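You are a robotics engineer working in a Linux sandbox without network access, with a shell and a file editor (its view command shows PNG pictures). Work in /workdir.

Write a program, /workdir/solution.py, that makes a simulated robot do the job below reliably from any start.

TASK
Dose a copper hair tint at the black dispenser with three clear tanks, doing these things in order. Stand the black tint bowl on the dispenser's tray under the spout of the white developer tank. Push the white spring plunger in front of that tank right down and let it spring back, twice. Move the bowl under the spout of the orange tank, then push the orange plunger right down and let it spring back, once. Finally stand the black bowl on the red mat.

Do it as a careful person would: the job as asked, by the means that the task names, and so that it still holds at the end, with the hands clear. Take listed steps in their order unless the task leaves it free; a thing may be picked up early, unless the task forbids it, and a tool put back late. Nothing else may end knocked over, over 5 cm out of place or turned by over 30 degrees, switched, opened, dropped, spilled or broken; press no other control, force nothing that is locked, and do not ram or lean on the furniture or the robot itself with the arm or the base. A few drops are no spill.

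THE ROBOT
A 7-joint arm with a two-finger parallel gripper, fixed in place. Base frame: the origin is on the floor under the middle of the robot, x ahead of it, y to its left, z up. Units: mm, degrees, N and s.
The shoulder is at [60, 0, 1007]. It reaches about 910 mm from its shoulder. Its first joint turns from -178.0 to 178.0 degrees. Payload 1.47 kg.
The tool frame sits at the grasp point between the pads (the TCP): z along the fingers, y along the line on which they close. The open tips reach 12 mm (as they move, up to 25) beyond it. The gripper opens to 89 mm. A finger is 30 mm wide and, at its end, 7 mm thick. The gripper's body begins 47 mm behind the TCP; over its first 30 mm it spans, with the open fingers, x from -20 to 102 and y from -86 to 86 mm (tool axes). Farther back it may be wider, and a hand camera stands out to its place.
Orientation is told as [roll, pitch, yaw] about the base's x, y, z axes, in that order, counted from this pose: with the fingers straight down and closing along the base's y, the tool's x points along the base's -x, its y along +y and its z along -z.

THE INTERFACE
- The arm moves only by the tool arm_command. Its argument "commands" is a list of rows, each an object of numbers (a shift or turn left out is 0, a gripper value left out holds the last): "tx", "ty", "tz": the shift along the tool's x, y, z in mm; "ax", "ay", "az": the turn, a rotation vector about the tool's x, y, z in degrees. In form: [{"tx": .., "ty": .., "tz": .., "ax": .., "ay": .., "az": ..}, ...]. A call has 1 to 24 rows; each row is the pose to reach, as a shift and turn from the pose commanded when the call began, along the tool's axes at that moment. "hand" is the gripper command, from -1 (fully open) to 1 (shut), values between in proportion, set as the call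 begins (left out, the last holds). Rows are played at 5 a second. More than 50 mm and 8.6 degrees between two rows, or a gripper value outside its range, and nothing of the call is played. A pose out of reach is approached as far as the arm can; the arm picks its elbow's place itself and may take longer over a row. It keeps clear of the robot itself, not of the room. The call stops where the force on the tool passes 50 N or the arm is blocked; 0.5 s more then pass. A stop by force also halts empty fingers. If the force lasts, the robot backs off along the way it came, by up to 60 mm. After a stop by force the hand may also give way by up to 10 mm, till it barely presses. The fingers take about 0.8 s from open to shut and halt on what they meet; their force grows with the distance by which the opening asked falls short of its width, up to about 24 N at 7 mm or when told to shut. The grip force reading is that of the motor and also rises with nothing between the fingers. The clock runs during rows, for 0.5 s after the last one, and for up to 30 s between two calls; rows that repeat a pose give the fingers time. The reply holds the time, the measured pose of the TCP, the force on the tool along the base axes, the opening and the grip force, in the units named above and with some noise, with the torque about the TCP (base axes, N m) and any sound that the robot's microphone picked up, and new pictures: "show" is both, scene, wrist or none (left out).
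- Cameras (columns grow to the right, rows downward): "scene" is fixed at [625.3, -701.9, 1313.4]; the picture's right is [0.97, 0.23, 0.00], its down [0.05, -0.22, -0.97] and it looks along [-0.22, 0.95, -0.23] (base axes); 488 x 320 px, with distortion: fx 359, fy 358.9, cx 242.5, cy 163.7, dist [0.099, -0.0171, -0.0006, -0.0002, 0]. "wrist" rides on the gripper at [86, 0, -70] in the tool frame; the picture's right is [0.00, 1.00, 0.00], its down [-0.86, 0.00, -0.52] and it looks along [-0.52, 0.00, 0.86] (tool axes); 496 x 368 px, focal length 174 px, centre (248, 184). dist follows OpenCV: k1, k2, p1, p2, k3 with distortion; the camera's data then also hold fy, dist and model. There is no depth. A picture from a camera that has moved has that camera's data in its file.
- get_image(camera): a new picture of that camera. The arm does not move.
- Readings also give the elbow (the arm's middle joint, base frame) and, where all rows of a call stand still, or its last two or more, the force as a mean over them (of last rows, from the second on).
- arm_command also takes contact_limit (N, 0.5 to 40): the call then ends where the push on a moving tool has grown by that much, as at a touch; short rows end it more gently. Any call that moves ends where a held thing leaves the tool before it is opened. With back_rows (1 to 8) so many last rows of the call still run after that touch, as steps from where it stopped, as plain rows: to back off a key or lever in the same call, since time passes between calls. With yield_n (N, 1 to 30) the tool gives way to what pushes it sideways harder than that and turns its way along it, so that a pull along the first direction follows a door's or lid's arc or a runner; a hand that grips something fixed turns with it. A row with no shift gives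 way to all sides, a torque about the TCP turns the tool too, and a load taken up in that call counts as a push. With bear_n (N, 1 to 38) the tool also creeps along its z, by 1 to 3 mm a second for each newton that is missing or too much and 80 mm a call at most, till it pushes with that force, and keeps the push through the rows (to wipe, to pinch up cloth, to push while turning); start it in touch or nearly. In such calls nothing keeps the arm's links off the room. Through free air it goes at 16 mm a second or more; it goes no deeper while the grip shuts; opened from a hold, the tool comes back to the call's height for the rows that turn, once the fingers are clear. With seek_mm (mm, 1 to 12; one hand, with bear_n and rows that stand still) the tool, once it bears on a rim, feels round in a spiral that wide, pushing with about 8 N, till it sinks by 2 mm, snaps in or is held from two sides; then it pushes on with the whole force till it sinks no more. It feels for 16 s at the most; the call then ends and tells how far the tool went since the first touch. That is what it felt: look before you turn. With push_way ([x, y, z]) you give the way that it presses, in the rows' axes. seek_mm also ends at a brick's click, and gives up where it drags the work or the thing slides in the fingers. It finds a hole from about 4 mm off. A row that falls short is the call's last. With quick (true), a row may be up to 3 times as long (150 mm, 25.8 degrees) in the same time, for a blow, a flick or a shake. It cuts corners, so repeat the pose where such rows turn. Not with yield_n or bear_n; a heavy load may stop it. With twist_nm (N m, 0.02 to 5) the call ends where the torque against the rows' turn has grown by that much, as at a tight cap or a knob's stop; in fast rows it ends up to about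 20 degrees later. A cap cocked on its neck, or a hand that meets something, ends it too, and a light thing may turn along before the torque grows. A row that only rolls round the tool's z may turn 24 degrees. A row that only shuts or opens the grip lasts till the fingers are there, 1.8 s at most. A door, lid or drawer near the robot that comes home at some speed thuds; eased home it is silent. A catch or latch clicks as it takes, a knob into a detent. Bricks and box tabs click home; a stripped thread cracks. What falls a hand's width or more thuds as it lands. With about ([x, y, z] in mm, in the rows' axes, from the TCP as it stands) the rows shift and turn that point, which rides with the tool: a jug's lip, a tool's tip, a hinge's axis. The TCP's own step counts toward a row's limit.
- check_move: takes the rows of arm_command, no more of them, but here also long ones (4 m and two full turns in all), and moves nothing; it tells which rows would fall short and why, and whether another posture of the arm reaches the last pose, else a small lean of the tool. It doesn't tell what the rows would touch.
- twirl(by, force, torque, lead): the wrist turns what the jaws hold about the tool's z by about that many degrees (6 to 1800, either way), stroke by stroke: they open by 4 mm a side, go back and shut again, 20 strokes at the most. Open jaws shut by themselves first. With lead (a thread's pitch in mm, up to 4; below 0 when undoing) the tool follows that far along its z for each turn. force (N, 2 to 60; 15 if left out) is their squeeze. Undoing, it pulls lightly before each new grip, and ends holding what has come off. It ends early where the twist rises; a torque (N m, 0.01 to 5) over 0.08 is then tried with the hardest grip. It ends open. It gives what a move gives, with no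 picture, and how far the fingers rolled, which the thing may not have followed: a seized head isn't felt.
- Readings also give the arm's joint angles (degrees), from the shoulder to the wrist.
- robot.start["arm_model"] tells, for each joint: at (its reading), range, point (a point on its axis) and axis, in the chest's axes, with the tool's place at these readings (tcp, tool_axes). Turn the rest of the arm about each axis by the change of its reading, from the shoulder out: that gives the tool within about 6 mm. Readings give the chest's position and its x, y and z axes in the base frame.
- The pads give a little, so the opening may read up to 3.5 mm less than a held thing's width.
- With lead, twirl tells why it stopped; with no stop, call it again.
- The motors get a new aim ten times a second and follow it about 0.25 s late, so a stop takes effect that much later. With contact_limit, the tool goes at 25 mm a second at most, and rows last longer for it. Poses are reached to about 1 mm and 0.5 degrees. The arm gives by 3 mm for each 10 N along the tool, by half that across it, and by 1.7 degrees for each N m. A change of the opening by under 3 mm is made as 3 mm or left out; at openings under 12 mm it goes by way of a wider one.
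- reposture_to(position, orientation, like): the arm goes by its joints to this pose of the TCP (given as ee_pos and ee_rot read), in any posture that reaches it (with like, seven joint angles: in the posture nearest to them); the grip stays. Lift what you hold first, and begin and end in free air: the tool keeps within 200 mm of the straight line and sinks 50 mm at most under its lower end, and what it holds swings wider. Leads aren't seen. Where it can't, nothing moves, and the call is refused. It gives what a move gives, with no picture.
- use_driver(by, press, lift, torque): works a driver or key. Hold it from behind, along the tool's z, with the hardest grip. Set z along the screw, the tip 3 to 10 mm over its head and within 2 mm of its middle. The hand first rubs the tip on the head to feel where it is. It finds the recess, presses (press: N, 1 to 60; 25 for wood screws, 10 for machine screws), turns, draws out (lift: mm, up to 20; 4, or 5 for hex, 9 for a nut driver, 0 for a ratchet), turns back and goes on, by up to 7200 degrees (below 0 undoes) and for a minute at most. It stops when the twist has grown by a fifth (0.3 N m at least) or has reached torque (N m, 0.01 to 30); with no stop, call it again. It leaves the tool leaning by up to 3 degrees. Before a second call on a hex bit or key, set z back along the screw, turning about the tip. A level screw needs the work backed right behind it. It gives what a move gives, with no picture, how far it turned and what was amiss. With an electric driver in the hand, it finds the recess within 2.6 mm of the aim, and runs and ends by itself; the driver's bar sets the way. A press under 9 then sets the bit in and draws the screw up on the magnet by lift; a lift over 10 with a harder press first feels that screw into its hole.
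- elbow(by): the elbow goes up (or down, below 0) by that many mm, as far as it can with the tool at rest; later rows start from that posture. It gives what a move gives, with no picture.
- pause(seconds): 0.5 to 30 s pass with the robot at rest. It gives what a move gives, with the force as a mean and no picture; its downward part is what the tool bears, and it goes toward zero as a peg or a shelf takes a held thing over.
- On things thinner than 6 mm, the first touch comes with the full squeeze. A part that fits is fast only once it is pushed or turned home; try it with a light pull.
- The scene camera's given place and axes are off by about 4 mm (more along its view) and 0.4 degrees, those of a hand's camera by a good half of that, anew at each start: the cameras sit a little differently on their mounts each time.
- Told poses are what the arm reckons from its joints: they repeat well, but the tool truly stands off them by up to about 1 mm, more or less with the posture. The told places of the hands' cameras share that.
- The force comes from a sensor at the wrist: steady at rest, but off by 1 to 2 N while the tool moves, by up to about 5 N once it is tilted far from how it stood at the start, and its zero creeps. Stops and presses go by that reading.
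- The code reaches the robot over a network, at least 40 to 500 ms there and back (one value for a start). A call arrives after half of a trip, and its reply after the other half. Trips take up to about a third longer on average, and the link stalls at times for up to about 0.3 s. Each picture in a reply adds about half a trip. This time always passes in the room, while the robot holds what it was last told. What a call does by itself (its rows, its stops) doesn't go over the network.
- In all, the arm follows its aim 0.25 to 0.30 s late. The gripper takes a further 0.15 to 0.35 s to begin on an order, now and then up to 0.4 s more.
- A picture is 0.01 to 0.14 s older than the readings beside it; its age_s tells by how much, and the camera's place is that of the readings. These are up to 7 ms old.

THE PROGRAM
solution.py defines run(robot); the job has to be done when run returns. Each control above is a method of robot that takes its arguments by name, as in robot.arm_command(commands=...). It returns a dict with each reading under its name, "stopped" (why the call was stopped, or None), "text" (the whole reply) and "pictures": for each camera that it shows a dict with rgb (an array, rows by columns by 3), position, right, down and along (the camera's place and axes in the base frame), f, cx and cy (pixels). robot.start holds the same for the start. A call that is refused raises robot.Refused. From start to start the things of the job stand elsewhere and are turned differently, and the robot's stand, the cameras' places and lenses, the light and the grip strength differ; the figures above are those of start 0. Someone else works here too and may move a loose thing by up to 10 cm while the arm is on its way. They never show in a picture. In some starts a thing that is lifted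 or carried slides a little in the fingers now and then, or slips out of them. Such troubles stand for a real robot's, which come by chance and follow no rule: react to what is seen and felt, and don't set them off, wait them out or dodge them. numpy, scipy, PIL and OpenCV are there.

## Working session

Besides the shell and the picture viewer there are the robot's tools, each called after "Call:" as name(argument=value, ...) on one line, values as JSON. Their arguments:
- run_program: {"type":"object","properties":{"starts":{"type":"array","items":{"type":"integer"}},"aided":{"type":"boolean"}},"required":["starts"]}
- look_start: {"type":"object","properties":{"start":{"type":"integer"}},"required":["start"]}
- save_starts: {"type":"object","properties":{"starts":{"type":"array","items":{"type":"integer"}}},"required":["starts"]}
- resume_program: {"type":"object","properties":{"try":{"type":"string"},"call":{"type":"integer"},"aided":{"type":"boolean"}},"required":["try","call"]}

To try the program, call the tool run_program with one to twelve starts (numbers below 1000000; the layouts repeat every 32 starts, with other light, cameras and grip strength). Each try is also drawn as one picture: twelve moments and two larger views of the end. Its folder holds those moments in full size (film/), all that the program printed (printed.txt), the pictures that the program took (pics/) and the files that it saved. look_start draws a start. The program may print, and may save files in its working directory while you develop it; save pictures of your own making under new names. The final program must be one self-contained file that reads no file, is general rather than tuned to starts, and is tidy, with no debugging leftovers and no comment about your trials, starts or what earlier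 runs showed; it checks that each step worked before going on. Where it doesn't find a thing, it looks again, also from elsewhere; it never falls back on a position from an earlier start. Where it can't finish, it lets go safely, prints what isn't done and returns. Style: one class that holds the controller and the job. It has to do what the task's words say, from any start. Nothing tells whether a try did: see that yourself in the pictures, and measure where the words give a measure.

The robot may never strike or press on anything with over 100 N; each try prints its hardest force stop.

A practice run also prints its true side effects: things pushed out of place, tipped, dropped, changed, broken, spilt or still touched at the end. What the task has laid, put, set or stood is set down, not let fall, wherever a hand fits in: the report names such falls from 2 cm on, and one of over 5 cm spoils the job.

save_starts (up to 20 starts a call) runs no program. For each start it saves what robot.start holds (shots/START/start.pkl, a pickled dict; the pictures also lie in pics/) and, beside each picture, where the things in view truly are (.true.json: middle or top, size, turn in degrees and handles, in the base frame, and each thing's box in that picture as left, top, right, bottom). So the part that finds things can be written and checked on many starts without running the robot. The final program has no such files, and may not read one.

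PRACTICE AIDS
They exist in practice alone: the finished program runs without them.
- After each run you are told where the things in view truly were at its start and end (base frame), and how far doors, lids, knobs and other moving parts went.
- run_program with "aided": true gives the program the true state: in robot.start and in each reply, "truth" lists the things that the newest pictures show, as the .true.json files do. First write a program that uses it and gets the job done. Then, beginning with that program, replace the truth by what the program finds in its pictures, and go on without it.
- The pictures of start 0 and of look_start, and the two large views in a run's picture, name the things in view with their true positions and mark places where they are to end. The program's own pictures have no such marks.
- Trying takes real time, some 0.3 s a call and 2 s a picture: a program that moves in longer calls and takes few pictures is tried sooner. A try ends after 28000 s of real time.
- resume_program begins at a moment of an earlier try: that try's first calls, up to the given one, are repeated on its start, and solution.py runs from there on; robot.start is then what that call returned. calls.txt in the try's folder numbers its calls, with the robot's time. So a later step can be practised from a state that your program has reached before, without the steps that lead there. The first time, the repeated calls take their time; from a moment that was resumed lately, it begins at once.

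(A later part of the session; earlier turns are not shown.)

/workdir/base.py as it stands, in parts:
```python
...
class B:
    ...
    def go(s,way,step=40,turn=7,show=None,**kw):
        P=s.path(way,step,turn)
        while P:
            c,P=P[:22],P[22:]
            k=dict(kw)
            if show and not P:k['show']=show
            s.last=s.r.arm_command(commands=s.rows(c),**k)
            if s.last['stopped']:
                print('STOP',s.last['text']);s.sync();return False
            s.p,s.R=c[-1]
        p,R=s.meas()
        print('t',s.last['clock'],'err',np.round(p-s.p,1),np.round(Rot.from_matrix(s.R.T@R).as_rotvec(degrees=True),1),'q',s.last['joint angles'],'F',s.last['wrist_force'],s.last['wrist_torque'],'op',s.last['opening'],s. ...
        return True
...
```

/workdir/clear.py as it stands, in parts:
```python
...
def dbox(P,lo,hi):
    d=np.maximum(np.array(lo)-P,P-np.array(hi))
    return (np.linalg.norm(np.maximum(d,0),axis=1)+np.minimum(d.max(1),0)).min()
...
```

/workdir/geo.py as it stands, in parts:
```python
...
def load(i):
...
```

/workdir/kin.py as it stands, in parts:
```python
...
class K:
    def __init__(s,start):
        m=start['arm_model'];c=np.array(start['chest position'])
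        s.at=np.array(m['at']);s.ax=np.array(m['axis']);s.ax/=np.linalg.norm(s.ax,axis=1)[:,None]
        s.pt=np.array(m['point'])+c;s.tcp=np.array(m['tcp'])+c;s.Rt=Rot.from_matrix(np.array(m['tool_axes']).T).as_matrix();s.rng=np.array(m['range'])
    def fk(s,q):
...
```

```bash
cd /workdir; cat > core.py <<'E'
import cv2
import numpy as np
from scipy.spatial.transform import Rotation

UP = np.array([0.0, 0.0, 1.0])


class Job:
    COUNTER, TRAY, MAT = 880.0, 892.0, 887.0
    PITCH = 145.0
    CAP_TOP, STROKE = 1120.0, 22.0
    RIM_R, FOOT_R, BOWL_H, SLOPE = 60.0, 43.0, 51.0, 18.0
    SWING, BEARING = 47.0, 27.0
    ROOM = np.array([
        [[-90, -365, 0], [1600, 200, 892]],
        [[-70, 88, 880], [360, 150, 1032]],
        [[-70, -36, 1032], [360, 150, 1077]],
        [[-48, 48, 1077], [338, 146, 1265]],
        [[-2000, 180, 0], [2000, 400, 2500]],
        [[-50, 20, 1370], [1600, 200, 2000]],
        [[400, -165, 880], [600, 150, 940]],
        [[440, -105, 880], [560, 150, 1190]],
        [[600, -330, 880], [1600, 200, 960]]], float)
    HAND = np.array([
        [0, 0, -20, 20], [0, 28, -70, 25], [0, -28, -70, 25], [0, 22, -105, 31], [0, -22, -105, 31],
        [0, 10, -140, 39], [0, -10, -140, 39], [0, 0, -175, 50], [0, 0, -215, 48], [0, 0, -250, 55],
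        [-42, 0, -101, 26], [86, 0, -78, 24]], float)

    def __init__(self, robot):
        self.robot = robot
        self.reply = robot.start
        self.aim = self.measured()
        self.station = np.eye(4)
        model, chest = robot.start["arm_model"], np.array(robot.start["chest position"])
        self.zero, self.limits = np.array(model["at"]), np.array(model["range"])
        self.axes = np.array(model["axis"]) / np.linalg.norm(model["axis"], axis=1)[:, None]
        self.pivots = np.array(model["point"]) + chest
        self.tool = self.pose(np.array(model["tcp"]) + chest,
                              Rotation.from_matrix(np.array(model["tool_axes"]).T).as_matrix())

    # ---- geometry
    @staticmethod
    def pose(place, turn=np.eye(3)):
        pose = np.eye(4)
        pose[:3, :3], pose[:3, 3] = turn, place
        return pose

    @staticmethod
    def yawed(place, degrees):
        return Job.pose(place, Rotation.from_euler("z", degrees, degrees=True).as_matrix())

    @staticmethod
    def shifted(pose, shift):
        return Job.pose(pose[:3, 3] + shift, pose[:3, :3])

    @staticmethod
    def wrap(degrees):
        return (degrees + 180.0) % 360.0 - 180.0

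    @staticmethod
    def gap(a, b):
        return (np.linalg.norm(a[:3, 3] - b[:3, 3]),
                np.degrees(Rotation.from_matrix(a[:3, :3].T @ b[:3, :3]).magnitude()))

    @staticmethod
    def between(a, b, parts):
        """Poses (..., 4, 4) from a (left out) to b in equal parts."""
        turn = Rotation.from_matrix(np.swapaxes(a[..., :3, :3], -1, -2) @ b[..., :3, :3]).as_rotvec()
        for share in np.arange(1, parts + 1) / parts:
            pose = a + share * (b - a)
            pose[..., :3, :3] = a[..., :3, :3] @ Rotation.from_rotvec(share * turn).as_matrix()
            yield pose

    # ---- arm model
    def forward(self, joints):
        count = len(joints)
        chain = np.tile(np.linalg.inv(self.station), (count, 1, 1))
        link = np.tile(np.eye(4), (count, 1, 1))
        pivots, axes = [], []
        for axis, pivot, angle in zip(self.axes, self.pivots, np.radians(joints - self.zero).T):
            axes.append(chain[:, :3, :3] @ axis)
            pivots.append(chain[:, :3, :3] @ pivot + chain[:, :3, 3])
            link[:, :3, :3] = Rotation.from_rotvec(angle[:, None] * axis).as_matrix()
            link[:, :3, 3] = pivot - link[:, :3, :3] @ pivot
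            chain = chain @ link
        return chain @ self.tool, np.stack(pivots, 1), np.stack(axes, 1)

    def follow(self, joints, goals, rounds, free=np.ones(7)):
        for _ in range(rounds):
            tools, pivots, axes = self.forward(joints)
            lever = np.cross(axes, tools[:, None, :3, 3] - pivots) / 300
            slope = np.concatenate([lever, axes], 2) * free[:, None]
            turn = Rotation.from_matrix(goals[:, :3, :3] @ tools[:, :3, :3].transpose(0, 2, 1)).as_rotvec()
            miss = np.concatenate([(goals - tools)[:, :3, 3] / 300, turn], 1)
            normal = slope.transpose(0, 2, 1) @ slope + 1e-4 * np.eye(6)
            step = np.degrees(slope @ np.linalg.solve(normal, miss[..., None]))[..., 0]
            joints = joints + step / np.maximum(1, np.abs(step).max(1, keepdims=True) / 25)
        return joints

    def comfort(self, joints, goals=None, extra=(), detail=False):
        """How well postures keep off joint ends, the room and the robot itself: below 0 is unusable."""
        tools, pivots, _ = self.forward(joints)
        shoulder, elbow, wrist = pivots[:, 0], pivots[:, 3], pivots[:, 4]
        hand = self.HAND[:, :3] @ tools[:, :3, :3].transpose(0, 2, 1) + tools[:, None, :3, 3]
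        forearm = [elbow + share * (wrist - elbow) for share in (1.0, 0.75, 0.5, 0.25, 0.0)]
        balls = np.concatenate([hand, np.stack(forearm, 1)], 1)
        radii = np.concatenate([self.HAND[:, 3], [65, 70, 80, 95, 110]])
        boxes = np.concatenate([self.ROOM, np.reshape(extra, (-1, 2, 3))])
        outside = np.maximum(np.maximum(boxes[:, 0] - balls[:, :, None], balls[:, :, None] - boxes[:, 1]), 0)
        room = np.linalg.norm(outside, axis=3).min(2) - radii
        near, size = balls[:, :len(self.HAND) + 1], radii[:len(self.HAND) + 1]
        body = [(shoulder - 200 * UP, 75), (shoulder - 100 * UP, 75), (shoulder, 110), ((shoulder + elbow) / 2, 90)]
        own = np.min([(np.linalg.norm(near - at[:, None], axis=2) - size - r).min(1) for at, r in body], 0)
        ends = np.minimum(joints - self.limits[:, 0], self.limits[:, 1] - joints).min(1)
        marks = [(ends - 8) / 30, (joints[:, 3] - 35) / 30, (np.abs(joints[:, 5]) - 12) / 25,
                 (room[:, :len(self.HAND)].min(1) - 3) / 5, (room[:, len(self.HAND):].min(1) - 10) / 50,
                 own / 60, (elbow[:, 2] - shoulder[:, 2] - 80) / 120]
        if goals is not None:
            marks.append(2 - np.abs(goals - tools)[:, :3].dot([30, 30, 30, 1]).max(1) / 2)
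        if detail: return np.round(marks,1).T
        return np.minimum(np.min(marks, 0), 1.0)

    def postures(self, goals):
        """Elbow-up postures for each goal, with various elbow swings and both ways of the wrist."""
        shoulder = self.forward(self.zero[None])[1][0, 0]
        wrists = (goals[:, :3, 3] - 250 * goals[:, :3, 2] - shoulder) @ self.station[:3, :3].T
        heading = np.degrees(np.arctan2(wrists[:, 1], wrists[:, 0]))
        seeds = np.array([[-0.8 * swing, 0, swing, 120, twist, bend, 0] for swing in (-50, -25, 0, 25, 50)
                          for twist, bend in ((-60, 60), (60, 60), (0, -40))], float)
        joints = (seeds[None] + heading[:, None, None] * np.eye(7)[0]).reshape(-1, 7)
        owner = np.repeat(np.arange(len(goals)), len(seeds))
        joints = self.follow(joints, goals[owner], 22, free=np.array([1, 1, 0.3, 1, 1, 1, 1]))
        joints[:, [0, 2, 4, 6]] = self.wrap(joints[:, [0, 2, 4, 6]])
        return joints, owner

    def choose(self, routes, costs, extra=()):
        """The route (tool poses) and the posture at its first pose that suit the arm best."""
        routes, now = np.array(routes), np.array(self.reply["joint angles"])
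        starts, owner = self.postures(routes[:, 0])
        onward = np.tile(now, (len(routes), 1))
        for goals in self.between(self.forward(onward)[0], routes[:, 0], 12):
            onward = self.follow(onward, goals, 2)
        starts, owner = np.concatenate([starts, onward]), np.concatenate([owner, np.arange(len(routes))])
        worst = self.comfort(starts, routes[owner, 0], extra)
        keep = worst > 0
        starts, owner, worst = starts[keep], owner[keep], worst[keep]
        if not keep.any():
            return None
        joints = starts
        for leg in range(1, routes.shape[1]):
            a, b = routes[owner, leg - 1], routes[owner, leg]
            parts = int(np.abs(a - b)[:, :3].dot([80, 80, 80, 1]).max() // 35) + 1
            for goals in self.between(a, b, parts):
                joints = self.follow(joints, goals, 2)
                worst = np.minimum(worst, self.comfort(joints, goals))
        merit = worst - np.array(costs)[owner] - np.abs(starts - now).sum(1) / 1500
        for best in np.argsort(-merit):
            if worst[best] > 0:
                way = self.transit(now, starts[best], extra)
                if way is not None:
                    self.dbg=(round(worst[best],2),np.round(starts[best]),np.round(joints[best]),len(way))
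                    return owner[best], way
        return None

    def transit(self, start, end, extra):
        """Postures that lead from one posture to another through free air."""
        shares = np.linspace(0, 1, 25)[:, None]
        middle = (start + end) / 2
        raised = [np.array([middle[0] + middle[2], -20, 0, bend, 0, 200 - bend, middle[6]]) for bend in (100, 80)]
        for way in [[start, end]] + [[start, via, end] for via in raised]:
            joints = np.concatenate([a + shares * (b - a) for a, b in zip(way, way[1:])])
            marks = self.comfort(joints, None, extra, True)
            tips = self.forward(joints)[0][:, :3, 3]
            if marks[:, 3].min() >= min(4, marks[0, 3], marks[-1, 3]) - 0.5 and marks[:, 4:6].min() > min(0, marks[0, 4:6].min()) - 0.01 \
                    and tips[:, 2].min() > min(tips[0, 2], tips[-1, 2]) - 30:
                return way
        return None

    # ---- motion
    def measured(self):
        turn = Rotation.from_euler("xyz", self.reply["ee_rot"], degrees=True).as_matrix()
        return self.pose(self.reply["ee_pos"], turn @ np.diag([-1.0, 1.0, -1.0]))

    def here(self):
        return np.linalg.inv(self.station) @ self.aim

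    def log(self, tag):
        r=self.reply
        print(f"{r['clock']:6.1f} {tag:10s}", np.round((np.linalg.inv(self.station)@self.measured())[:3,3],1), 'q', np.round(r['joint angles']).astype(int), 'F', r['wrist_force'], r['wrist_torque'], 'op', r['opening'], r['finger_force'], r['stopped'] or '', [l for l in r['text'].split('\n') if 'sound' in l or 'hear' in l] or '')

    def move(self, poses, step=35.0, turn=6.0, settle=0, show=None, **options):
        rows, last = [], self.aim
        for pose in poses:
            goal = self.station @ pose
            far, wide = self.gap(last, goal)
            rows += self.between(last, goal, int(max(far / step, wide / turn)) + 1)
            last = goal
        rows += [last] * settle
        while rows:
            batch, rows = rows[:24], rows[24:]
            commands = []
            for goal in np.linalg.inv(self.aim) @ batch:
                values = np.concatenate([goal[:3, 3], Rotation.from_matrix(goal[:3, :3]).as_rotvec(degrees=True)])
                commands.append(dict(zip(("tx", "ty", "tz", "ax", "ay", "az"), values.tolist())))
            if show and not rows: options['show']=show
            self.reply = self.robot.arm_command(commands=commands, **options)
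            self.log('move')
            far, wide = self.gap(self.measured(), batch[-1])
            exact = not self.reply["stopped"] and far < 2.0 and wide < 1.0
            self.aim = batch[-1] if exact else self.measured()
            if self.reply["stopped"] or far > 8.0 or wide > 3.0:
                return False
        return True

    def fingers(self, opening, **k):
        return self.move([], settle=6, hand=float(1 - opening / 44.5), **k)

    def travel(self, way):
        for start, end in zip(way, way[1:]):
            parts = int(np.abs(end - start).max() // 70) + 1
            for joints in np.linspace(start, end, parts + 1)[1:]:
                goal = self.station @ self.forward(joints[None])[0][0]
                turn = Rotation.from_matrix(goal[:3, :3] @ np.diag([-1.0, 1.0, -1.0])).as_euler("xyz", degrees=True)
                self.reply = self.robot.reposture_to(position=goal[:3, 3].tolist(), orientation=turn.tolist(), like=joints.tolist())
                self.aim = self.measured()
                self.log('repost'); print('      wanted', np.round(joints).astype(int))

    # ---- grips
    def grip(self, foot, bearing, side):
        """Tool pose that pinches the wall of a bowl standing at foot, at that bearing from the front."""
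        slope, swing = np.radians([self.SLOPE, self.SWING])
        out = np.array([0.0, -1.0, 0.0])
        wall = out * np.sin(slope) + UP * np.cos(slope)
        along = np.array([side, 0.0, 0.0])
        z = along * np.sin(swing) - wall * np.cos(swing)
        x = along * np.cos(swing) + wall * np.sin(swing)
        place = (self.RIM_R - 3.5) * out + self.BOWL_H * UP - 3 * along
        return self.yawed(foot, bearing) @ self.pose(place, np.stack([x, np.cross(z, x), z], 1))
E
cat > t_plan.py <<'E'
from core import *
from geo import load
import time,sys
class Rb: pass
for i in range(32):
    s,th,R,o=load(i);r=Rb();r.start=s;j=Job(r);j.station=Job.pose(o,R)
    b=th['tint bowl'];tab=b['yaw']-th['heat mat']['yaw'];c=R.T@(np.array(b['centre'])-o)-15*np.array([np.cos(np.radians(tab)),np.sin(np.radians(tab)),0]);c[2]=880
    tab+=90
    def route(c,b0,g,b1,side):
        a=j.grip(c,b0,side);e=j.grip(g,b1,side)
        front=lambda c,b:j.grip([c[0],min(c[1],-150),900],b,side)
        up=lambda p,c:j.shifted(j.shifted(p,-45*p[:3,2]),[0,min(0,-110-c[1]),110])
        pre=lambda p:j.shifted(p,-45*p[:3,2])
        return [up(a,c),pre(a),a,j.grip([c[0],c[1],900],b0,side),front(c,b0),front(g,b1),j.grip([g[0],g[1],900],b1,side),e,pre(e),up(e,g)]
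    out=[]
    t=time.time()
    routes=[];costs=[];info=[]
    for side in (1,-1):
        for b0 in range(-180,180,12):
            rel=side*j.wrap(tab-b0);b1=side*j.BEARING
            if -80<rel<50 or abs(j.wrap(tab-b0+b1))>150 or abs(b0-b1)>150: continue
            routes.append(route(c,b0,[0,-5,892],b1,side));costs.append(abs(b0-b1)/600);info.append((side,b0))
    k=j.choose(routes,costs)
    print(i,'A',k and (info[k[0]],j.dbg),round(time.time()-t,1))
    for side in (1,-1):
        b0=side*j.BEARING
        k=j.choose([route([0,-5,892],b0,[145,-5,892],b0,side)],[0])
        s1=k and j.dbg[0]
        bs=list(range(-120,121,15))
        k=j.choose([route([145,-5,892],b0,[220,-236,887],b0+d,side) for d in bs],[abs(d)/600 for d in bs])
        print('    side',side,'B',s1,'C',k and (bs[k[0]],j.dbg))
E
python3 t_plan.py
```

```text
0 A ((-1, -12), (np.float64(0.58), array([  33.,  -34.,  -44.,  132.,   23.,   93., -136.]), array([  52.,  -21.,  -41.,  127.,   39.,   65., -120.]), 2)) 0.2
    side 1 B 0.41 C (-15, (np.float64(0.44), array([  21.,   -6.,    5.,  113.,  140.,  -34., -101.]), array([ 28., -17.,  -9., 127., 129., -38., -88.]), 2))
    side -1 B 0.63 C (-30, (np.float64(1.0), array([ 102.,  -21., -100.,  103.,   30.,   76., -123.]), array([  39.,  -30.,  -52.,  130.,   29.,   57., -111.]), 2))
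1 A ((-1, -12), (np.float64(0.55), array([-112.,   34.,   53.,   76.,   16.,  109., -142.]), array([-102.,   31.,   55.,   82.,   24.,   86., -124.]), 2)) 0.1
    side 1 B None C None
    side -1 B None C None
2 A ((1, -12), (np.float64(0.38), array([ 98., -30.,   1., 139., -49.,  81., 132.]), array([ 91., -14., -11., 128., -58.,  35., 100.]), 2)) 0.2
    side 1 B 0.43 C (-15, (np.float64(0.43), array([ 44.,  15.,  34.,  91., 128., -41., -96.]), array([ 51.,   2.,  13., 107., 132., -38., -90.]), 2))
    side -1 B 0.75 C (-15, (np.float64(0.75), array([  39.,   23.,    2.,   80.,   49.,   86., -127.]), array([  32.,    9.,   -5.,  100.,   51.,   82., -132.]), 2))
3 A ((1, 60), (np.float64(0.66), array([-19., -14.,   1., 127., -52.,  73., 129.]), array([-22.,  32.,  -7.,  66., -43.,  99., 132.]), 2)) 0.2
    side 1 B 0.63 C (15, (np.float64(0.59), array([-29.,   4.,  -6., 104., -48.,  87., 135.]), array([-25., -34.,  -1., 141., -50.,  84., 131.]), 2))
    side -1 B None C (15, (np.float64(0.45), array([ -67.,   -8.,   -5.,  115., -139.,  -34.,  100.]), array([ -84.,  -26.,   -9.,  138., -129.,  -56.,   65.]), 3))
4 A ((1, 0), (np.float64(0.24), array([-87., -20.,  48., 122., -27.,  98., 146.]), array([-98.,  -7.,  46., 116., -47.,  71., 126.]), 2)) 0.2
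    side 1 B 0.78 C (-30, (np.float64(0.77), array([-106.,  -24.,   31.,  133.,  -42.,   49.,  109.]), array([-108.,  -33.,   36.,  136.,  -32.,   76.,  124.]), 2))
    side -1 B 0.61 C (15, (np.float64(0.74), array([ -77.,  -25.,  -22.,  136.,   45.,   46., -107.]), array([ -87.,  -33.,  -37.,  135.,   32.,   76., -124.]), 2))
5 A ((-1, -12), (np.float64(0.43), array([  24.,  -30.,  -95.,   99.,   10.,  110., -148.]), array([  23.,  -23.,  -87.,  107.,   24.,   91., -134.]), 2)) 0.1
    side 1 B None C None
    side -1 B 0.39 C (-15, (np.float64(0.69), array([-110.,   42.,   52.,   64.,   15.,  105., -130.]), array([-121.,   42.,   48.,   62.,   17.,  105., -130.]), 2))
6 A ((1, 84), (np.float64(0.09), array([-13., -33., -39., 140., -74.,  39.,  98.]), array([-17.,  28., -42.,  81., -32.,  72., 115.]), 2)) 0.2
    side 1 B 0.6 C (0, (np.float64(0.92), array([-83.,   7.,  23., 104., -56.,  68., 122.]), array([-84., -24.,  17., 135., -48.,  58., 117.]), 2))
    side -1 B 0.36 C (15, (np.float64(0.82), array([-28.,  -9., -55., 120.,  46.,  34., -98.]), array([ -52.,  -30.,  -47.,  133.,   30.,   54., -109.]), 2))
7 A ((-1, 12), (np.float64(0.63), array([  54.,  -52.,  -87.,   91.,   -6.,  113., -133.]), array([  39.,  -47.,  -76.,  113.,    4.,   73., -107.]), 2)) 0.2
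    side 1 B None C None
    side -1 B 0.38 C (-15, (np.float64(0.74), array([-103.,   35.,   52.,   74.,   21.,   93., -126.]), array([-120.,   29.,   50.,   82.,   26.,   92., -130.]), 2))
8 A ((1, 96), (np.float64(0.3), array([-27., -30.,  40., 131.,  66.,  92., -90.]), array([  0., -61.,  58., 143.,  64.,  36.,   3.]), 2)) 0.2
    side 1 B None C None
    side -1 B 0.61 C (0, (np.float64(0.83), array([  -9.,   27.,   52.,   85.,   28.,   85., -125.]), array([ -19.,   33.,   48.,   76.,   23.,   99., -133.]), 2))
9 A ((-1, 12), (np.float64(0.56), array([  66.,  -43.,  -54.,  130.,   14.,   94., -131.]), array([ 141.,   39., -139.,  134.,   73.,   91., -131.]), 2)) 0.2
    side 1 B 0.68 C (-30, (np.float64(0.7), array([ 15., -11.,  27., 120., 134., -41., -83.]), array([ 13., -14.,  27., 127., 131., -58., -59.]), 2))
    side -1 B 0.69 C (-15, (np.float64(0.75), array([  51.,  -14.,  -47.,  120.,   42.,   72., -125.]), array([  33.,  -34.,  -43.,  134.,   29.,   68., -118.]), 2))
10 A ((-1, -12), (np.float64(0.85), array([  27.,  -28.,  -44.,  132.,   34.,   60., -116.]), array([  51.,    9.,  -65.,  107.,   63.,   56., -114.]), 2)) 0.5
    side 1 B 0.89 C (-15, (np.float64(0.91), array([-48.,   4.,  46., 110., -58.,  42., 104.]), array([-47., -18.,  35., 130., -44.,  40., 104.]), 2))
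    side -1 B 0.86 C (-15, (np.float64(0.86), array([ -28.,   13.,    2.,   96.,   53.,   65., -118.]), array([ -35.,   -9.,   -1.,  122.,   55.,   59., -119.]), 2))
11 A ((-1, -24), (np.float64(0.59), array([  28.,  -34.,  -44.,  133.,   25.,   87., -131.]), array([  50.,   -1.,  -56.,  110.,   48.,   83., -133.]), 2)) 0.2
    side 1 B None C None
    side -1 B 0.63 C (-30, (np.float64(0.79), array([ -36.,   26.,   27.,   78.,   37.,   91., -130.]), array([ -48.,    2.,   20.,  108.,   50.,   77., -130.]), 2))
12 A ((-1, -12), (np.float64(0.02), array([ 17., -17., -24., 135.,  41.,  19., -84.]), array([ 51.,  10., -62., 113.,  51.,  19., -74.]), 2)) 0.2
    side 1 B None C (15, (np.float64(0.85), array([ -0.,  13.,  -2.,  94., -50.,  79., 127.]), array([  1., -26.,  -3., 137., -55.,  66., 121.]), 2))
    side -1 B 0.07 C (0, (np.float64(0.42), array([ -32.,   11.,   -5.,   95., -133.,  -42.,   90.]), array([ -69.,  -16.,   16.,  128., -119.,  -50.,   68.]), 2))
13 A None 0.2
    side 1 B 0.26 C None
    side -1 B 0.74 C (-15, (np.float64(0.75), array([  19.,   27.,   21.,   76.,   40.,   89., -127.]), array([   6.,   14.,   15.,   92.,   45.,   87., -133.]), 2))
14 A ((1, 0), (np.float64(0.6), array([  7.,  35., -53.,  76., -16., 107., 140.]), array([ 11.,  16., -59.,  99., -37.,  76., 125.]), 2)) 0.2
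    side 1 B 0.73 C (-15, (np.float64(0.75), array([-90., -12.,  32., 122., -47.,  66., 122.]), array([-86., -32.,  30., 136., -35.,  77., 126.]), 2))
    side -1 B 0.49 C (0, (np.float64(0.64), array([ -70.,   -1.,  -30.,  113., -126.,  -51.,   70.]), array([ -88.,  -22.,  -26.,  133., -135.,  -57.,   63.]), 2))
15 A ((1, 0), (np.float64(0.61), array([-30., -26.,   4., 137., -49.,  78., 131.]), array([-40., -13.,  -8., 127., -58.,  41., 105.]), 2)) 0.2
    side 1 B 0.41 C (-15, (np.float64(0.41), array([-84.,  14.,  33.,  94., 125., -44., -88.]), array([-79.,  -1.,  15., 111., 128., -42., -81.]), 2))
    side -1 B 0.9 C (-30, (np.float64(0.91), array([-105.,   17.,   19.,   90.,   45.,   78., -125.]), array([-114.,  -10.,   14.,  122.,   57.,   63., -122.]), 2))
16 A ((-1, 36), (np.float64(0.32), array([  89.,  -52., -108.,   57.,  -13.,  136., -153.]), array([  23.,  -34.,  -66.,  121.,   20.,   71., -116.]), 2)) 0.2
    side 1 B None C None
    side -1 B 0.66 C (0, (np.float64(0.6), array([  56.,  -46.,  -95.,   90.,    4.,   83., -113.]), array([  52.,  -50., -101.,   76.,    0.,  100., -121.]), 2))
17 A ((-1, 24), (np.float64(0.46), array([   1.,   -8.,  -68.,  116.,   47.,   61., -121.]), array([ 19.,  28., -81., 107.,  72.,  32., -82.]), 2)) 0.2
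    side 1 B None C (15, (np.float64(0.82), array([-43.,  17.,  -1.,  89., -50.,  82., 128.]), array([-42., -22.,  -1., 133., -54.,  69., 124.]), 2))
    side -1 B None C (0, (np.float64(0.41), array([ -49.,   12.,  -33.,   95., -126.,  -43.,   90.]), array([ -73.,  -16.,  -12.,  126., -133.,  -39.,   84.]), 2))
18 A ((-1, -12), (np.float64(0.73), array([  -1.,  -36.,  -43.,  135.,   25.,   82., -127.]), array([  23.,  -20.,  -52.,  124.,   37.,   61., -116.]), 2)) 0.2
    side 1 B 0.49 C (-15, (np.float64(0.5), array([-43.,  -0.,  28., 108., 137., -36., -97.]), array([-34., -12.,   8., 122., 134., -36., -90.]), 2))
    side -1 B 0.72 C (0, (np.float64(0.88), array([  64.,  -27., -100.,  101.,   24.,   71., -117.]), array([  47.,  -29., -100.,   99.,   20.,   84., -126.]), 2))
19 A ((1, 84), (np.float64(0.6), array([ -1., -37., -38., 141., -76.,  51., 106.]), array([ -3.,  33., -45.,  76., -27.,  84., 121.]), 2)) 0.2
    side 1 B 0.73 C (0, (np.float64(0.69), array([-67.,   3.,  24., 106., -52.,  81., 131.]), array([-64., -27.,  22., 134., -41.,  77., 128.]), 2))
    side -1 B None C (15, (np.float64(0.55), array([ -52.,   -1.,  -31.,  110., -131.,  -40.,   86.]), array([ -69.,  -17.,  -30.,  129., -133.,  -58.,   61.]), 2))
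20 A ((-1, 24), (np.float64(0.21), array([  55.,   -7.,  -65.,  117.,   50.,   52., -115.]), array([ 77.,  25., -86., 113.,  67.,  26., -76.]), 2)) 0.2
    side 1 B None C (15, (np.float64(0.7), array([ 18.,  14., -14.,  93., -46.,  84., 130.]), array([ 22., -25.,  -9., 134., -55.,  79., 130.]), 2))
    side -1 B None C (0, (np.float64(0.44), array([   2.,    4.,  -32.,  103., -135.,  -37.,   97.]), array([ -31.,  -24.,   -4.,  132., -135.,  -38.,   90.]), 2))
21 A ((1, 72), (np.float64(0.66), array([ 73., -37., -37., 137., -71.,  84., 129.]), array([ 71.,  19., -62.,  97., -32.,  86., 130.]), 2)) 0.2
    side 1 B 0.91 C (-15, (np.float64(0.66), array([-45., -21.,  45., 125., -36.,  74., 126.]), array([-37., -39.,  43., 135., -23.,  89., 130.]), 2))
    side -1 B None C (15, (np.float64(0.36), array([ -36.,  -19.,   -6.,  129., -131.,  -42.,   83.]), array([ -49.,  -31.,  -18.,  142., -136.,  -67.,   56.]), 2))
22 A ((-1, -24), (np.float64(0.51), array([ -77.,   21.,   52.,   92.,   27.,  101., -143.]), array([ -60.,   28.,   53.,   84.,   26.,   89., -127.]), 2)) 0.1
    side 1 B None C None
    side -1 B None C None
23 A ((-1, 0), (np.float64(0.81), array([ -24.,  -34.,  -43.,  135.,   28.,   74., -123.]), array([  -0.,  -18.,  -55.,  124.,   38.,   45., -106.]), 2)) 0.2
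    side 1 B 0.4 C (-15, (np.float64(0.39), array([-56., -12.,  -0., 127., -54.,  33.,  99.]), array([-56., -29.,  -5., 142., -57.,  43., 104.]), 2))
    side -1 B 0.91 C (-30, (np.float64(0.93), array([-105.,    4.,   25.,  106.,   51.,   71., -124.]), array([-113.,  -27.,   20.,  136.,   64.,   62., -118.]), 2))
24 A ((-1, 36), (np.float64(0.08), array([ -72.,   45.,   20.,   49., -145.,  -79.,   72.]), array([ -22.,   27.,  -40.,   74., -141.,  -39.,  127.]), 2)) 0.1
    side 1 B None C (30, (np.float64(0.73), array([-23.,  19., -16.,  86., -44.,  86., 130.]), array([-21., -33., -12., 141., -60.,  69., 121.]), 2))
    side -1 B None C (15, (np.float64(0.37), array([ -37.,    6.,  -33.,  101., -139.,  -35.,  105.]), array([ -65.,  -16.,  -17.,  128., -130.,  -47.,   73.]), 2))
25 A ((-1, -72), (np.float64(0.62), array([  33.,  -14.,  -98.,  107.,   32.,   91., -139.]), array([ 105.,  -49., -116.,   60.,    5.,  111., -129.]), 2)) 0.2
    side 1 B 0.23 C (0, (np.float64(0.47), array([  8.,  11., -46., 106.,  61.,  37., -50.]), array([-16.,  28., -46.,  85.,  72.,  59., -59.]), 3))
    side -1 B None C None
26 A ((1, 72), (np.float64(0.77), array([ 53., -29., -20., 138., -62.,  74., 127.]), array([ 41.,  28., -34.,  77., -33.,  90., 128.]), 2)) 0.2
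    side 1 B 0.68 C (0, (np.float64(0.6), array([-17.,   0.,  24., 109., -49.,  84., 134.]), array([-12., -29.,  23., 135., -38.,  84., 132.]), 2))
    side -1 B None C (15, (np.float64(0.56), array([ -27.,   -8.,   -6.,  117., -134.,  -37.,   91.]), array([ -45.,  -24.,  -11.,  137., -129.,  -60.,   60.]), 2))
27 A ((-1, 0), (np.float64(0.69), array([  61.,  -49.,  -94.,   86.,   -1.,  104., -127.]), array([  49.,  -41.,  -84.,  107.,    9.,   70., -109.]), 2)) 0.2
    side 1 B None C None
    side -1 B 0.6 C (-15, (np.float64(0.65), array([ -78.,   33.,   21.,   66.,   36.,   97., -130.]), array([ -91.,   24.,   15.,   79.,   41.,   95., -134.]), 2))
28 A ((1, 72), (np.float64(0.73), array([ 57., -32., -19., 139., -62.,  78., 129.]), array([ 42.,  29., -36.,  77., -32.,  89., 127.]), 2)) 0.2
    side 1 B 0.68 C (0, (np.float64(0.59), array([-24.,   0.,  31., 109., -49.,  84., 134.]), array([-19., -30.,  28., 135., -36.,  82., 130.]), 2))
    side -1 B None C (15, (np.float64(0.56), array([ -27.,   -8.,   -6.,  117., -134.,  -37.,   91.]), array([ -45.,  -24.,  -11.,  137., -129.,  -60.,   60.]), 2))
29 A ((-1, -108), (np.float64(0.36), array([ 27., -23., -42., 126., -59.,  98.,  97.]), array([  0., -62., -58., 143., -65.,  37.,  -2.]), 2)) 0.2
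    side 1 B 0.65 C (-30, (np.float64(0.65), array([-97., -30.,  32., 136., -37.,  57., 112.]), array([-99., -38.,  39., 136., -26.,  84., 127.]), 2))
    side -1 B 0.65 C (0, (np.float64(0.64), array([ -62.,  -11.,  -43.,  120., -133.,  -52.,   68.]), array([ -86.,  -28.,  -37.,  135., -144.,  -62.,   62.]), 2))
30 A ((1, 72), (np.float64(0.69), array([ 48., -35., -19., 142., -64.,  73., 124.]), array([ 40.,  28., -33.,  77., -34.,  90., 128.]), 2)) 0.2
    side 1 B 0.68 C (0, (np.float64(0.6), array([-17.,   0.,  24., 109., -49.,  84., 134.]), array([-12., -29.,  23., 135., -38.,  83., 132.]), 2))
    side -1 B None C (15, (np.float64(0.56), array([ -27.,   -8.,   -6.,  117., -134.,  -37.,   91.]), array([ -45.,  -24.,  -11.,  137., -129.,  -60.,   60.]), 2))
31 A ((-1, -24), (np.float64(0.61), array([-121.,   36.,   53.,   74.,   16.,  108., -140.]), array([-104.,   38.,   55.,   73.,   18.,   93., -124.]), 2)) 0.2
    side 1 B None C (0, (np.float64(0.13), array([-11.,  14., -52., 106.,  54.,  23., -29.]), array([-35.,  18., -45.,  99.,  64.,  36., -46.]), 2))
    side -1 B None C None
```

```bash
cd /workdir; python3 - <<'E'
s=open('core.py').read()
s=s.replace("""        tools, pivots, _ = self.forward(joints)
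        shoulder, elbow""","""        tools, pivots, axes = self.forward(joints)
        slope = np.concatenate([np.cross(axes, tools[:, None, :3, 3] - pivots) / 300, axes], 2)
        agility = np.sqrt(np.abs(np.linalg.eigvalsh(slope.transpose(0, 2, 1) @ slope)[:, 0]))
        shoulder, elbow""")
s=s.replace("(np.abs(joints[:, 5]) - 12) / 25","(agility - 0.06) / 0.12")
s=s.replace("for twist, bend in ((-60, 60), (60, 60), (0, -40))]","for twist, bend in ((-60, 60), (60, 60), (0, 10), (-60, -40), (60, -40))]")
open('core.py','w').write(s)
s=open('t_plan.py').read()
s=s.replace("print(i,'A',k and (info[k[0]],j.dbg),round(time.time()-t,1))","print(i,'A',k and (info[k[0]],j.dbg[0]),round(time.time()-t,1),end='')").replace("print('    side',side,'B',s1,'C',k and (bs[k[0]],j.dbg))","print(' | side',side,'B',s1,'C',k and (bs[k[0]],j.dbg[0]),end='')\n    print()")
open('t_plan.py','w').write(s)
s=open('core.py').read()
s=s.replace("self.dbg=(round(worst[best],2),","self.dbg=(round(float(worst[best]),2),")
open('core.py','w').write(s)
E
python3 t_plan.py
```

```text
0 A ((-1, -12), 0.58) 0.2 | side 1 B 0.59 C (-45, 0.6) | side -1 B 0.62 C (0, 0.95)
1 A ((1, 96), 0.92) 0.2 | side 1 B None C (0, 0.7) | side -1 B None C None
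2 A ((1, -24), 0.72) 0.4 | side 1 B 0.89 C (-30, 0.82) | side -1 B 0.75 C (-15, 0.75)
3 A ((1, 60), 0.66) 0.3 | side 1 B 0.63 C (15, 0.59) | side -1 B 0.0 C (-30, 0.5)
4 A ((-1, 24), 0.64) 0.4 | side 1 B 0.78 C (-30, 0.77) | side -1 B 0.8 C (15, 0.74)
5 A ((-1, -12), 0.52) 0.2 | side 1 B None C (0, 0.17) | side -1 B 0.4 C (-15, 0.7)
6 A ((1, 84), 0.6) 0.5 | side 1 B 0.6 C (0, 0.93) | side -1 B 1.0 C (15, 1.0)
7 A ((-1, 12), 0.63) 0.4 | side 1 B 0.07 C None | side -1 B 0.38 C (-15, 0.8)
8 A ((1, 108), 0.65) 0.5 | side 1 B 0.24 C (15, 0.16) | side -1 B 0.61 C (0, 0.83)
9 A ((-1, 0), 0.53) 0.3 | side 1 B 0.67 C (-30, 0.65) | side -1 B 0.69 C (-15, 0.75)
10 A ((1, -36), 0.76) 0.3 | side 1 B 1.0 C (0, 1.0) | side -1 B 0.86 C (-15, 0.86)
11 A ((-1, -24), 0.59) 0.2 | side 1 B 0.25 C (-30, 0.25) | side -1 B 0.63 C (0, 0.76)
12 A ((-1, 0), 0.74) 0.3 | side 1 B None C (15, 0.85) | side -1 B 0.71 C (30, 0.92)
13 A ((1, 96), 0.45) 0.3 | side 1 B 0.47 C (-60, 0.47) | side -1 B 0.75 C (-15, 0.75)
14 A ((1, 0), 0.6) 0.2 | side 1 B 0.75 C (-15, 0.75) | side -1 B 0.57 C (0, 0.66)
15 A ((1, 0), 0.78) 0.4 | side 1 B 0.84 C (-15, 0.82) | side -1 B 0.91 C (-30, 0.91)
16 A ((-1, 36), 0.32) 0.3 | side 1 B None C None | side -1 B 0.66 C (0, 0.9)
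17 A ((-1, 0), 0.75) 0.3 | side 1 B None C (15, 0.82) | side -1 B 0.68 C (30, 0.78)
18 A ((-1, -12), 0.73) 0.2 | side 1 B 0.78 C (-15, 0.49) | side -1 B 0.72 C (0, 0.88)
19 A ((1, 84), 0.74) 0.4 | side 1 B 0.73 C (0, 0.69) | side -1 B 0.3 C (60, 0.7)
20 A ((-1, 12), 0.79) 0.3 | side 1 B None C (15, 0.7) | side -1 B 0.3 C (45, 0.73)
21 A ((-1, -108), 0.76) 0.3 | side 1 B 0.64 C (-15, 0.66) | side -1 B 0.16 C (15, 0.35)
22 A ((1, 96), 0.96) 0.2 | side 1 B None C (0, 0.6) | side -1 B None C None
23 A ((-1, 0), 0.81) 0.3 | side 1 B 1.0 C (-30, 0.98) | side -1 B 0.95 C (-30, 0.93)
24 A ((-1, 36), 0.71) 0.3 | side 1 B None C (30, 0.73) | side -1 B None C (45, 0.65)
25 A ((1, 12), 0.88) 0.3 | side 1 B 0.59 C (0, 0.55) | side -1 B None C None
26 A ((-1, 24), 0.75) 0.4 | side 1 B 0.68 C (0, 0.6) | side -1 B 0.03 C (45, 0.6)
27 A ((-1, 0), 0.92) 0.2 | side 1 B 0.23 C (15, 0.08) | side -1 B 0.6 C (-15, 0.65)
28 A ((-1, -120), 0.8) 0.4 | side 1 B 0.68 C (0, 0.59) | side -1 B 0.02 C (45, 0.6)
29 A ((-1, -120), 0.61) 0.3 | side 1 B 0.65 C (-30, 0.65) | side -1 B 0.49 C (0, 0.64)
30 A ((1, 72), 0.71) 0.3 | side 1 B 0.68 C (0, 0.6) | side -1 B 0.03 C (45, 0.6)
31 A ((-1, -24), 0.61) 0.3 | side 1 B None C (0, 0.96) | side -1 B None C None
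```

```bash
cd /workdir; cat > t_dbg.py <<'E'
from core import *
from geo import load
import time,sys
np.set_printoptions(suppress=True,linewidth=200)
class Rb: pass
for i,side in ((1,1),(24,-1),(24,1),(16,1)):
    s,th,R,o=load(i);r=Rb();r.start=s;j=Job(r);j.station=Job.pose(o,R)
    for x in (0,145):
        g=j.grip([x,-5,892],side*27,side)
        q,ow=j.postures(g[None]);m=j.comfort(q,g[None].repeat(len(q),0),detail=True)
        print(i,side,x)
        for k in np.argsort(-m.min(1))[:4]: print('  ',np.round(q[k]),m[k])
E
python3 t_dbg.py
```

```text
1 1 0
   [-75.  25.  39. 110. -95.  16. 112.] [1.8 2.5 1.  4.1 2.6 3.9 1.4 2. ]
   [-64.  22.  26. 109. -92.  11. 113.] [1.8 2.5 0.8 4.1 2.6 3.9 1.4 2. ]
   [-56.  33.  41. 100.  89. -33. -65.] [1.8 2.2 0.6 4.1 1.2 3.9 1.2 2. ]
   [-53.  21.  12. 109. -88.   7. 113.] [1.8 2.5 0.5 4.1 2.6 3.9 1.5 2. ]
1 1 145
   [-25.  39. -20.  91.  54.   5. -17.] [2.4 1.9 0.9 4.1 1.3 4.6 1.  2. ]
   [-18.  41. -30.  89.  67.   9. -24.] [2.3 1.8 1.  4.1 1.1 4.6 0.9 2. ]
   [-68.  39.  22.  90. -62.   7.  74.] [2.4 1.8 0.9 4.1 2.  4.6 1.  2. ]
   [-24.  39. -22.  90.  57.   6. -19.] [2.4 1.8 0.9 4.1 1.2 4.6 1.  2. ]
24 -1 0
   [-36.  39. -15.  87.  63.  10. -83.] [2.4 1.7 1.  4.1 2.1 4.7 1.  2. ]
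   [-44.  37.  -4.  89.  50.   6. -75.] [2.4 1.8 1.  4.1 2.  4.6 1.  2. ]
   [-28.  41. -26.  86.  73.  15. -87.] [2.3 1.7 1.2 4.1 2.2 4.7 0.9 2. ]
   [-80.  43.  32.  89. -51.   6.   3.] [2.2 1.8 1.1 4.1 1.6 4.6 0.9 1.8]
24 -1 145
   [ -24.   29.  -41.  106.   93.   26. -114.] [1.8 2.4 1.5 4.1 2.6 4.1 1.3 2. ]
   [ -33.   26.  -30.  105.   89.   21. -114.] [1.8 2.3 1.3 4.1 2.6 4.1 1.4 2. ]
   [ -44.   24.  -16.  106.   84.   16. -113.] [1.8 2.4 1.1 4.1 2.6 4.1 1.4 2. ]
   [ -52.   23.   -6.  106.   81.   13. -112.] [1.8 2.4 0.9 4.1 2.6 4.  1.4 2. ]
24 1 0
   [-30.  75. -47.  24.  -4.  89. 114.] [ 0.6 -0.4 -0.5  6.7  1.4  5.8 -0.3 -6.1]
   [-28.  74. -51.  28.  -1.  88. 113.] [ 0.8 -0.2 -0.3  6.6  1.6  5.7 -0.2 -6.7]
   [-30.  70. -34.  29. -16.  87. 117.] [ 0.8 -0.2 -0.2  6.5  1.7  5.7 -0.2 -6.7]
   [-35.  68. -13.  29. -37.  90. 122.] [ 0.8 -0.2 -0.2  6.8  1.7  5.7 -0.1 -7. ]
24 1 145
   [-34.  39. -21.  80. -41.  66. 129.] [1.3 1.5 2.  4.1 2.5 4.9 1.  2. ]
   [-63.  40.  22.  78. -65.  80. 138.] [1.  1.4 2.1 4.1 2.4 5.  1.  2. ]
   [-47.  38.  -3.  79. -52.  71. 134.] [1.1 1.5 2.1 4.1 2.4 4.9 1.  2. ]
   [-51.  38.   4.  79. -55.  73. 135.] [1.1 1.5 2.1 4.1 2.4 4.9 1.  2. ]
16 1 0
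   [-59.  17.  55. 129.  81. -41. -36.] [1.5 3.1 1.1 4.1 1.7 2.8 1.6 2. ]
   [-60.  18.  57. 129.  81. -42. -36.] [1.5 3.1 1.1 4.1 1.7 2.8 1.6 2. ]
   [ 17.  -1. -46. 134. -97.  14. 132.] [1.2 3.3 0.9 4.1 2.4 2.9 1.8 2. ]
   [ 15.  -1. -44. 134. -97.  14. 132.] [1.2 3.3 0.9 4.1 2.4 2.9 1.8 2. ]
16 1 145
   [ -80.   17.   37.  117. -101.    9.  119.] [1.6 2.7 0.7 4.1 2.6 3.6 1.6 2. ]
   [ -70.   16.   26.  117. -100.    6.  121.] [1.5 2.7 0.5 4.1 2.6 3.6 1.6 2. ]
   [-66.  25.  46. 115.  80. -30. -53.] [1.9 2.7 0.4 4.1 0.6 3.5 1.4 2. ]
   [-64.  24.  44. 116.  80. -29. -52.] [1.9 2.7 0.4 4.1 0.6 3.5 1.4 2. ]
```

```bash
cd /workdir; python3 - <<'E'
s=open('core.py').read()
s=s.replace("""for swing in (-50, -25, 0, 25, 50)
                          for twist, bend in ((-60, 60), (60, 60), (0, 10), (-60, -40), (60, -40))]""","""for swing in (-60, -40, -20, 0, 20, 40, 60)
                          for twist, bend in ((-60, 60), (60, 60), (0, 10), (-110, 10), (110, 10), (-50, -30), (50, -30))]""")
s=s.replace("def grip(self, foot, bearing, side):","def grip(self, foot, bearing, side, swing=47):").replace("[self.SLOPE, self.SWING]","[self.SLOPE, swing]")
open('core.py','w').write(s)
E
cat > t_plan2.py <<'E'
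from core import *
from geo import load
import clear
import time,sys
class Rb: pass
s,th,R,o=load(0);r=Rb();r.start=s;j=Job(r)
H=clear.hand(30)
for sw in (40,44,47,50,54,58):
    print(sw,[ (b,round(clear.dbox(H@j.grip([0,-5,898],b,1,sw)[:3,:3].T+j.grip([0,-5,898],b,1,sw)[:3,3],(-70,-36,1032),(360,150,1077)))) for b in (10,15,20,25,30,35,40,45)])
G=[(15,50),(27,47),(38,52),(20,56)]
for i in range(32):
    s,th,R,o=load(i);r=Rb();r.start=s;j=Job(r);j.station=Job.pose(o,R)
    def route(c,b0,g,b1,side,sw):
        a=j.grip(c,b0,side,sw);e=j.grip(g,b1,side,sw)
        up=lambda p,c:j.shifted(j.shifted(p,-45*p[:3,2]),[0,min(0,-70-c[1]),70])
        pre=lambda p:j.shifted(p,-45*p[:3,2])
        return [up(a,c),pre(a),a,e,pre(e),up(e,g)]
    out=''
    for side in (1,-1):
      out+=' | '
      for b,sw in G:
        b0=side*b
        k=j.choose([route([0,-5,892],b0,[145,-5,892],b0,side,sw)],[0])
        out+=f' {j.dbg[0]:5.2f}' if k else '   -- '
    print(f'{i:2d}',out)
E
python3 t_plan2.py
```

```text
40 [(10, 7), (15, 9), (20, 9), (25, 9), (30, 10), (35, 11), (40, 4), (45, -3)]
44 [(10, 8), (15, 11), (20, 12), (25, 12), (30, 13), (35, 14), (40, 10), (45, 3)]
47 [(10, 9), (15, 13), (20, 14), (25, 14), (30, 15), (35, 17), (40, 14), (45, 8)]
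50 [(10, 11), (15, 14), (20, 16), (25, 17), (30, 18), (35, 19), (40, 19), (45, 13)]
54 [(10, 12), (15, 16), (20, 19), (25, 20), (30, 21), (35, 23), (40, 24), (45, 19)]
58 [(10, 14), (15, 19), (20, 22), (25, 24), (30, 25), (35, 26), (40, 28), (45, 25)]
 0  |   1.00  0.78  0.27  0.79 |   0.95  1.00  1.00  0.92
 1  |   0.97  0.29   --   0.74 |    --    --    --    -- 
 2  |   1.00  1.00  0.71  1.00 |    --   0.75  0.95   -- 
 3  |    --   0.66  0.93   --  |   1.00  0.31   --   0.81
 4  |   1.00  1.00  1.00  1.00 |   1.00  1.00  0.97  0.90
 5  |   0.05   --   0.19  0.05 |    --   0.72  0.69   -- 
 6  |    --   0.60  0.83   --  |   1.00  1.00  0.99  1.00
 7  |   0.72   --    --   0.53 |    --   0.88  0.93  0.03
 8  |   1.00  0.45  0.04  0.80 |   0.39  0.99  1.00  0.46
 9  |   1.00  1.00  0.78  0.84 |   0.97  1.00  0.91  0.87
10  |   0.78  1.00  1.00  0.82 |   0.47  0.86  0.99  0.54
11  |   1.00  0.58  0.05  0.82 |    --   0.92  1.00  0.11
12  |    --    --   0.47   --  |   1.00  1.00  0.69  1.00
13  |   1.00  0.70  0.39  1.00 |    --   0.78  0.98   -- 
14  |   0.86  1.00  1.00  0.89 |   1.00  1.00  0.29  0.94
15  |   1.00  1.00  0.85  1.00 |   0.38  0.93  1.00  0.49
16  |   0.85  0.07   --   0.64 |   0.71  0.88  0.87  0.68
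17  |    --    --   0.22   --  |   0.99  0.96  0.49  0.98
18  |   1.00  0.95  0.28  0.94 |   0.90  1.00  0.99  0.90
19  |    --   0.75  0.96   --  |   1.00  0.62  0.07  1.00
20  |    --    --   0.46   --  |   1.00  0.86  0.48  1.00
21  |   0.82  0.94  1.00  0.81 |   0.95  0.31   --   0.71
22  |   0.71  0.12   --   0.44 |    --    --    --    -- 
23  |   1.00  1.00  1.00  1.00 |   0.98  1.00  1.00  1.00
24  |    --    --   0.10   --  |   1.00  0.75  0.43  1.00
25  |    --   0.72  0.91  0.26 |    --    --    --    -- 
26  |    --   0.88  1.00   --  |   1.00  0.36   --   0.96
27  |   0.94  0.35   --   0.73 |    --   0.68  0.94   -- 
28  |    --   0.88  1.00   --  |   1.00  0.41   --   0.81
29  |   0.93  1.00  0.90  0.85 |   0.98  1.00  0.66  0.76
30  |    --   0.88  1.00   --  |   1.00  0.36  0.09  0.91
31  |   0.61  0.21  0.23  0.30 |    --    --    --    -- 
```

```bash
cd /workdir; cat > aided.py <<'E'

    GRIPS = [(side * bearing, side, swing) for side in (1, -1) for bearing, swing in ((17, 50), (27, 48), (35, 48))]

    def truth(self):
        th={}
        for t in self.reply.get('truth') or []:
            if t['name']=='tint bowl' and np.linalg.norm((np.linalg.inv(self.station)@np.r_[t['centre'],1])[:2])>600 and hasattr(self,'ok'): continue
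            th.setdefault(t['name'],t)
        return th

    def find_bowl(self, show='wrist'):
        if show: self.reply = self.robot.get_image(camera=show) if False else self.reply
        b=self.truth()['tint bowl'];inv=np.linalg.inv(self.station)
        tab=b['yaw']-np.degrees(np.arctan2(self.station[1,0],self.station[0,0]))
        c=(inv@np.r_[b['centre'],1])[:3]-15*np.array([np.cos(np.radians(tab)),np.sin(np.radians(tab)),0]);c[2]=b['foot_top_z'][0]
        print('      bowl',np.round(c,1),self.wrap(tab+90),b['tilt'],b['foot_top_z'])
        return c,self.wrap(tab+90)

    def backed(self, grip):
        return self.shifted(grip, -45 * grip[:3, 2])

    def overlook(self, grip, foot):
        return self.shifted(self.backed(grip), [0, min(0, -70 - foot[1]), 70])

    def route(self, foot, pick, goal, put, side, swing):
        a, b = self.grip(foot, pick, side, swing), self.grip(goal, put, side, swing)
        level = max(foot[2], goal[2]) + 7
        out = 0 if abs(self.wrap(pick - put)) < 10 else -130
        return [self.overlook(a, foot), self.backed(a), a,
                self.grip([foot[0], foot[1], level], pick, side, swing),
                self.grip([foot[0], min(foot[1], out), level], pick, side, swing),
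                self.grip([goal[0], min(goal[1], out), level], put, side, swing),
                self.grip([goal[0], goal[1], level], put, side, swing), b, self.backed(b), self.overlook(b, goal)]

    def carry(self, foot, tab, goal):
        options=[]
        for bearing, side, swing in self.grips:
            picks=[bearing] if foot[1]>-100 else bearing+np.arange(-150,151,15)
            for pick in picks:
                puts=[bearing] if goal[1]>-100 else bearing+np.arange(-120,121,15)
                for put in puts:
                    if -75<side*self.wrap(tab-pick)<50: continue
                    if goal[1]>-100 and abs(self.wrap(tab-pick+put))>150: continue
                    options.append((pick,put,side,swing))
        k=self.choose([self.route(foot,a,goal,b,s,w) for a,b,s,w in options],[abs(a-b)/600 for a,b,s,w in options])
        pick,put,side,swing=options[k[0]]
        print('plan',options[k[0]],self.dbg)
        self.travel(k[1])
        self.fingers(34,show='both')
        foot,tab=self.find_bowl()
        r=self.route(foot,pick,goal,put,side,swing)
        self.move([r[1]],settle=1,show='wrist');self.find_bowl()
        self.move([r[2]],step=8,contact_limit=6,settle=1,show='wrist');self.find_bowl()
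        self.fingers(0,show='wrist');self.find_bowl()
        self.move([r[3]],step=6,settle=4,show='both');self.find_bowl()
        self.move(r[4:6],step=15,turn=4,settle=1,show='wrist');self.find_bowl()
        self.move(r[6:7],step=15,turn=4,settle=3,show='both');self.find_bowl()
        self.move([self.shifted(r[7],-4*UP)],step=2,contact_limit=3,show='wrist');self.find_bowl()
        self.fingers(34,show='wrist');self.find_bowl()
        self.move(r[8:9],step=12,settle=1,show='wrist')
        self.move(r[9:],settle=1,show='both')
        self.used=(put,side,swing)
        return self.find_bowl()

    def press(self, x, times):
        put,side,swing=self.used
        turn=self.grip([0,0,0],put,side,swing)[:3,:3]
        corners=np.array([[a,b,25] for a in (-15,15) for b in (-7,7)])@turn.T
        low=corners[np.argmin(corners[:,2])]
        touch=self.pose(np.array([x,0,self.CAP_TOP])-low,turn)
        r=[self.shifted(touch,[0,-110,30]),self.shifted(touch,[0,0,30]),self.shifted(touch,[0,0,-24])]
        self.move(r[:1],hand=1,settle=1,show='both')
        self.move(r[1:2],settle=1,show='both')
        for i in range(times):
            self.move([self.shifted(touch,[0,0,5])],settle=3)
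            if i==0 and times==2:
                for d in range(0,31,3):
                    self.move([self.shifted(touch,[0,0,-d])],settle=3,show='wrist' if d%9==0 else None)
                    if self.reply['wrist_force'][2]>30 or self.reply['stopped']: break
            else:
                self.move([self.shifted(touch,[0,0,-32])],step=3,contact_limit=25,show='both')
            print([ (t['name'],t['now']) for t in self.reply.get('truth') or [] if 'pump' in t['name']])
            self.move([self.shifted(touch,[0,0,8])],step=8,settle=4,show='wrist')
        self.move(r[1::-1],settle=1,show='both')

    def run(self):
        th=self.truth()
        R=self.yawed([0,0,0],th['heat mat']['yaw'])[:3,:3]
        o=(np.array(th['cream developer pump']['centre'])+np.array(th['copper tint pump']['centre'])-R@[145,0,0])/2;o[2]=0
        self.station=self.pose(o,R);self.ok=1
        A,B=np.array([0,-4,892.]),np.array([145,-4,892.])
        self.grips=[]
        for g in self.GRIPS:
            if self.choose([self.route(A,g[0],B,*g)],[0]) and self.dbg[0]>0.4: self.grips.append(g)
        print(self.grips)
        b=self.carry(*self.find_bowl(),A)
        self.press(0,2)
        b=self.carry(*b,B)
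        self.press(145,1)
        self.carry(*b,np.array([220,-236,887.]))


def run(robot):
    Job(robot).run()
E
cat core.py aided.py > solution.py
```

```text
(no output)
```

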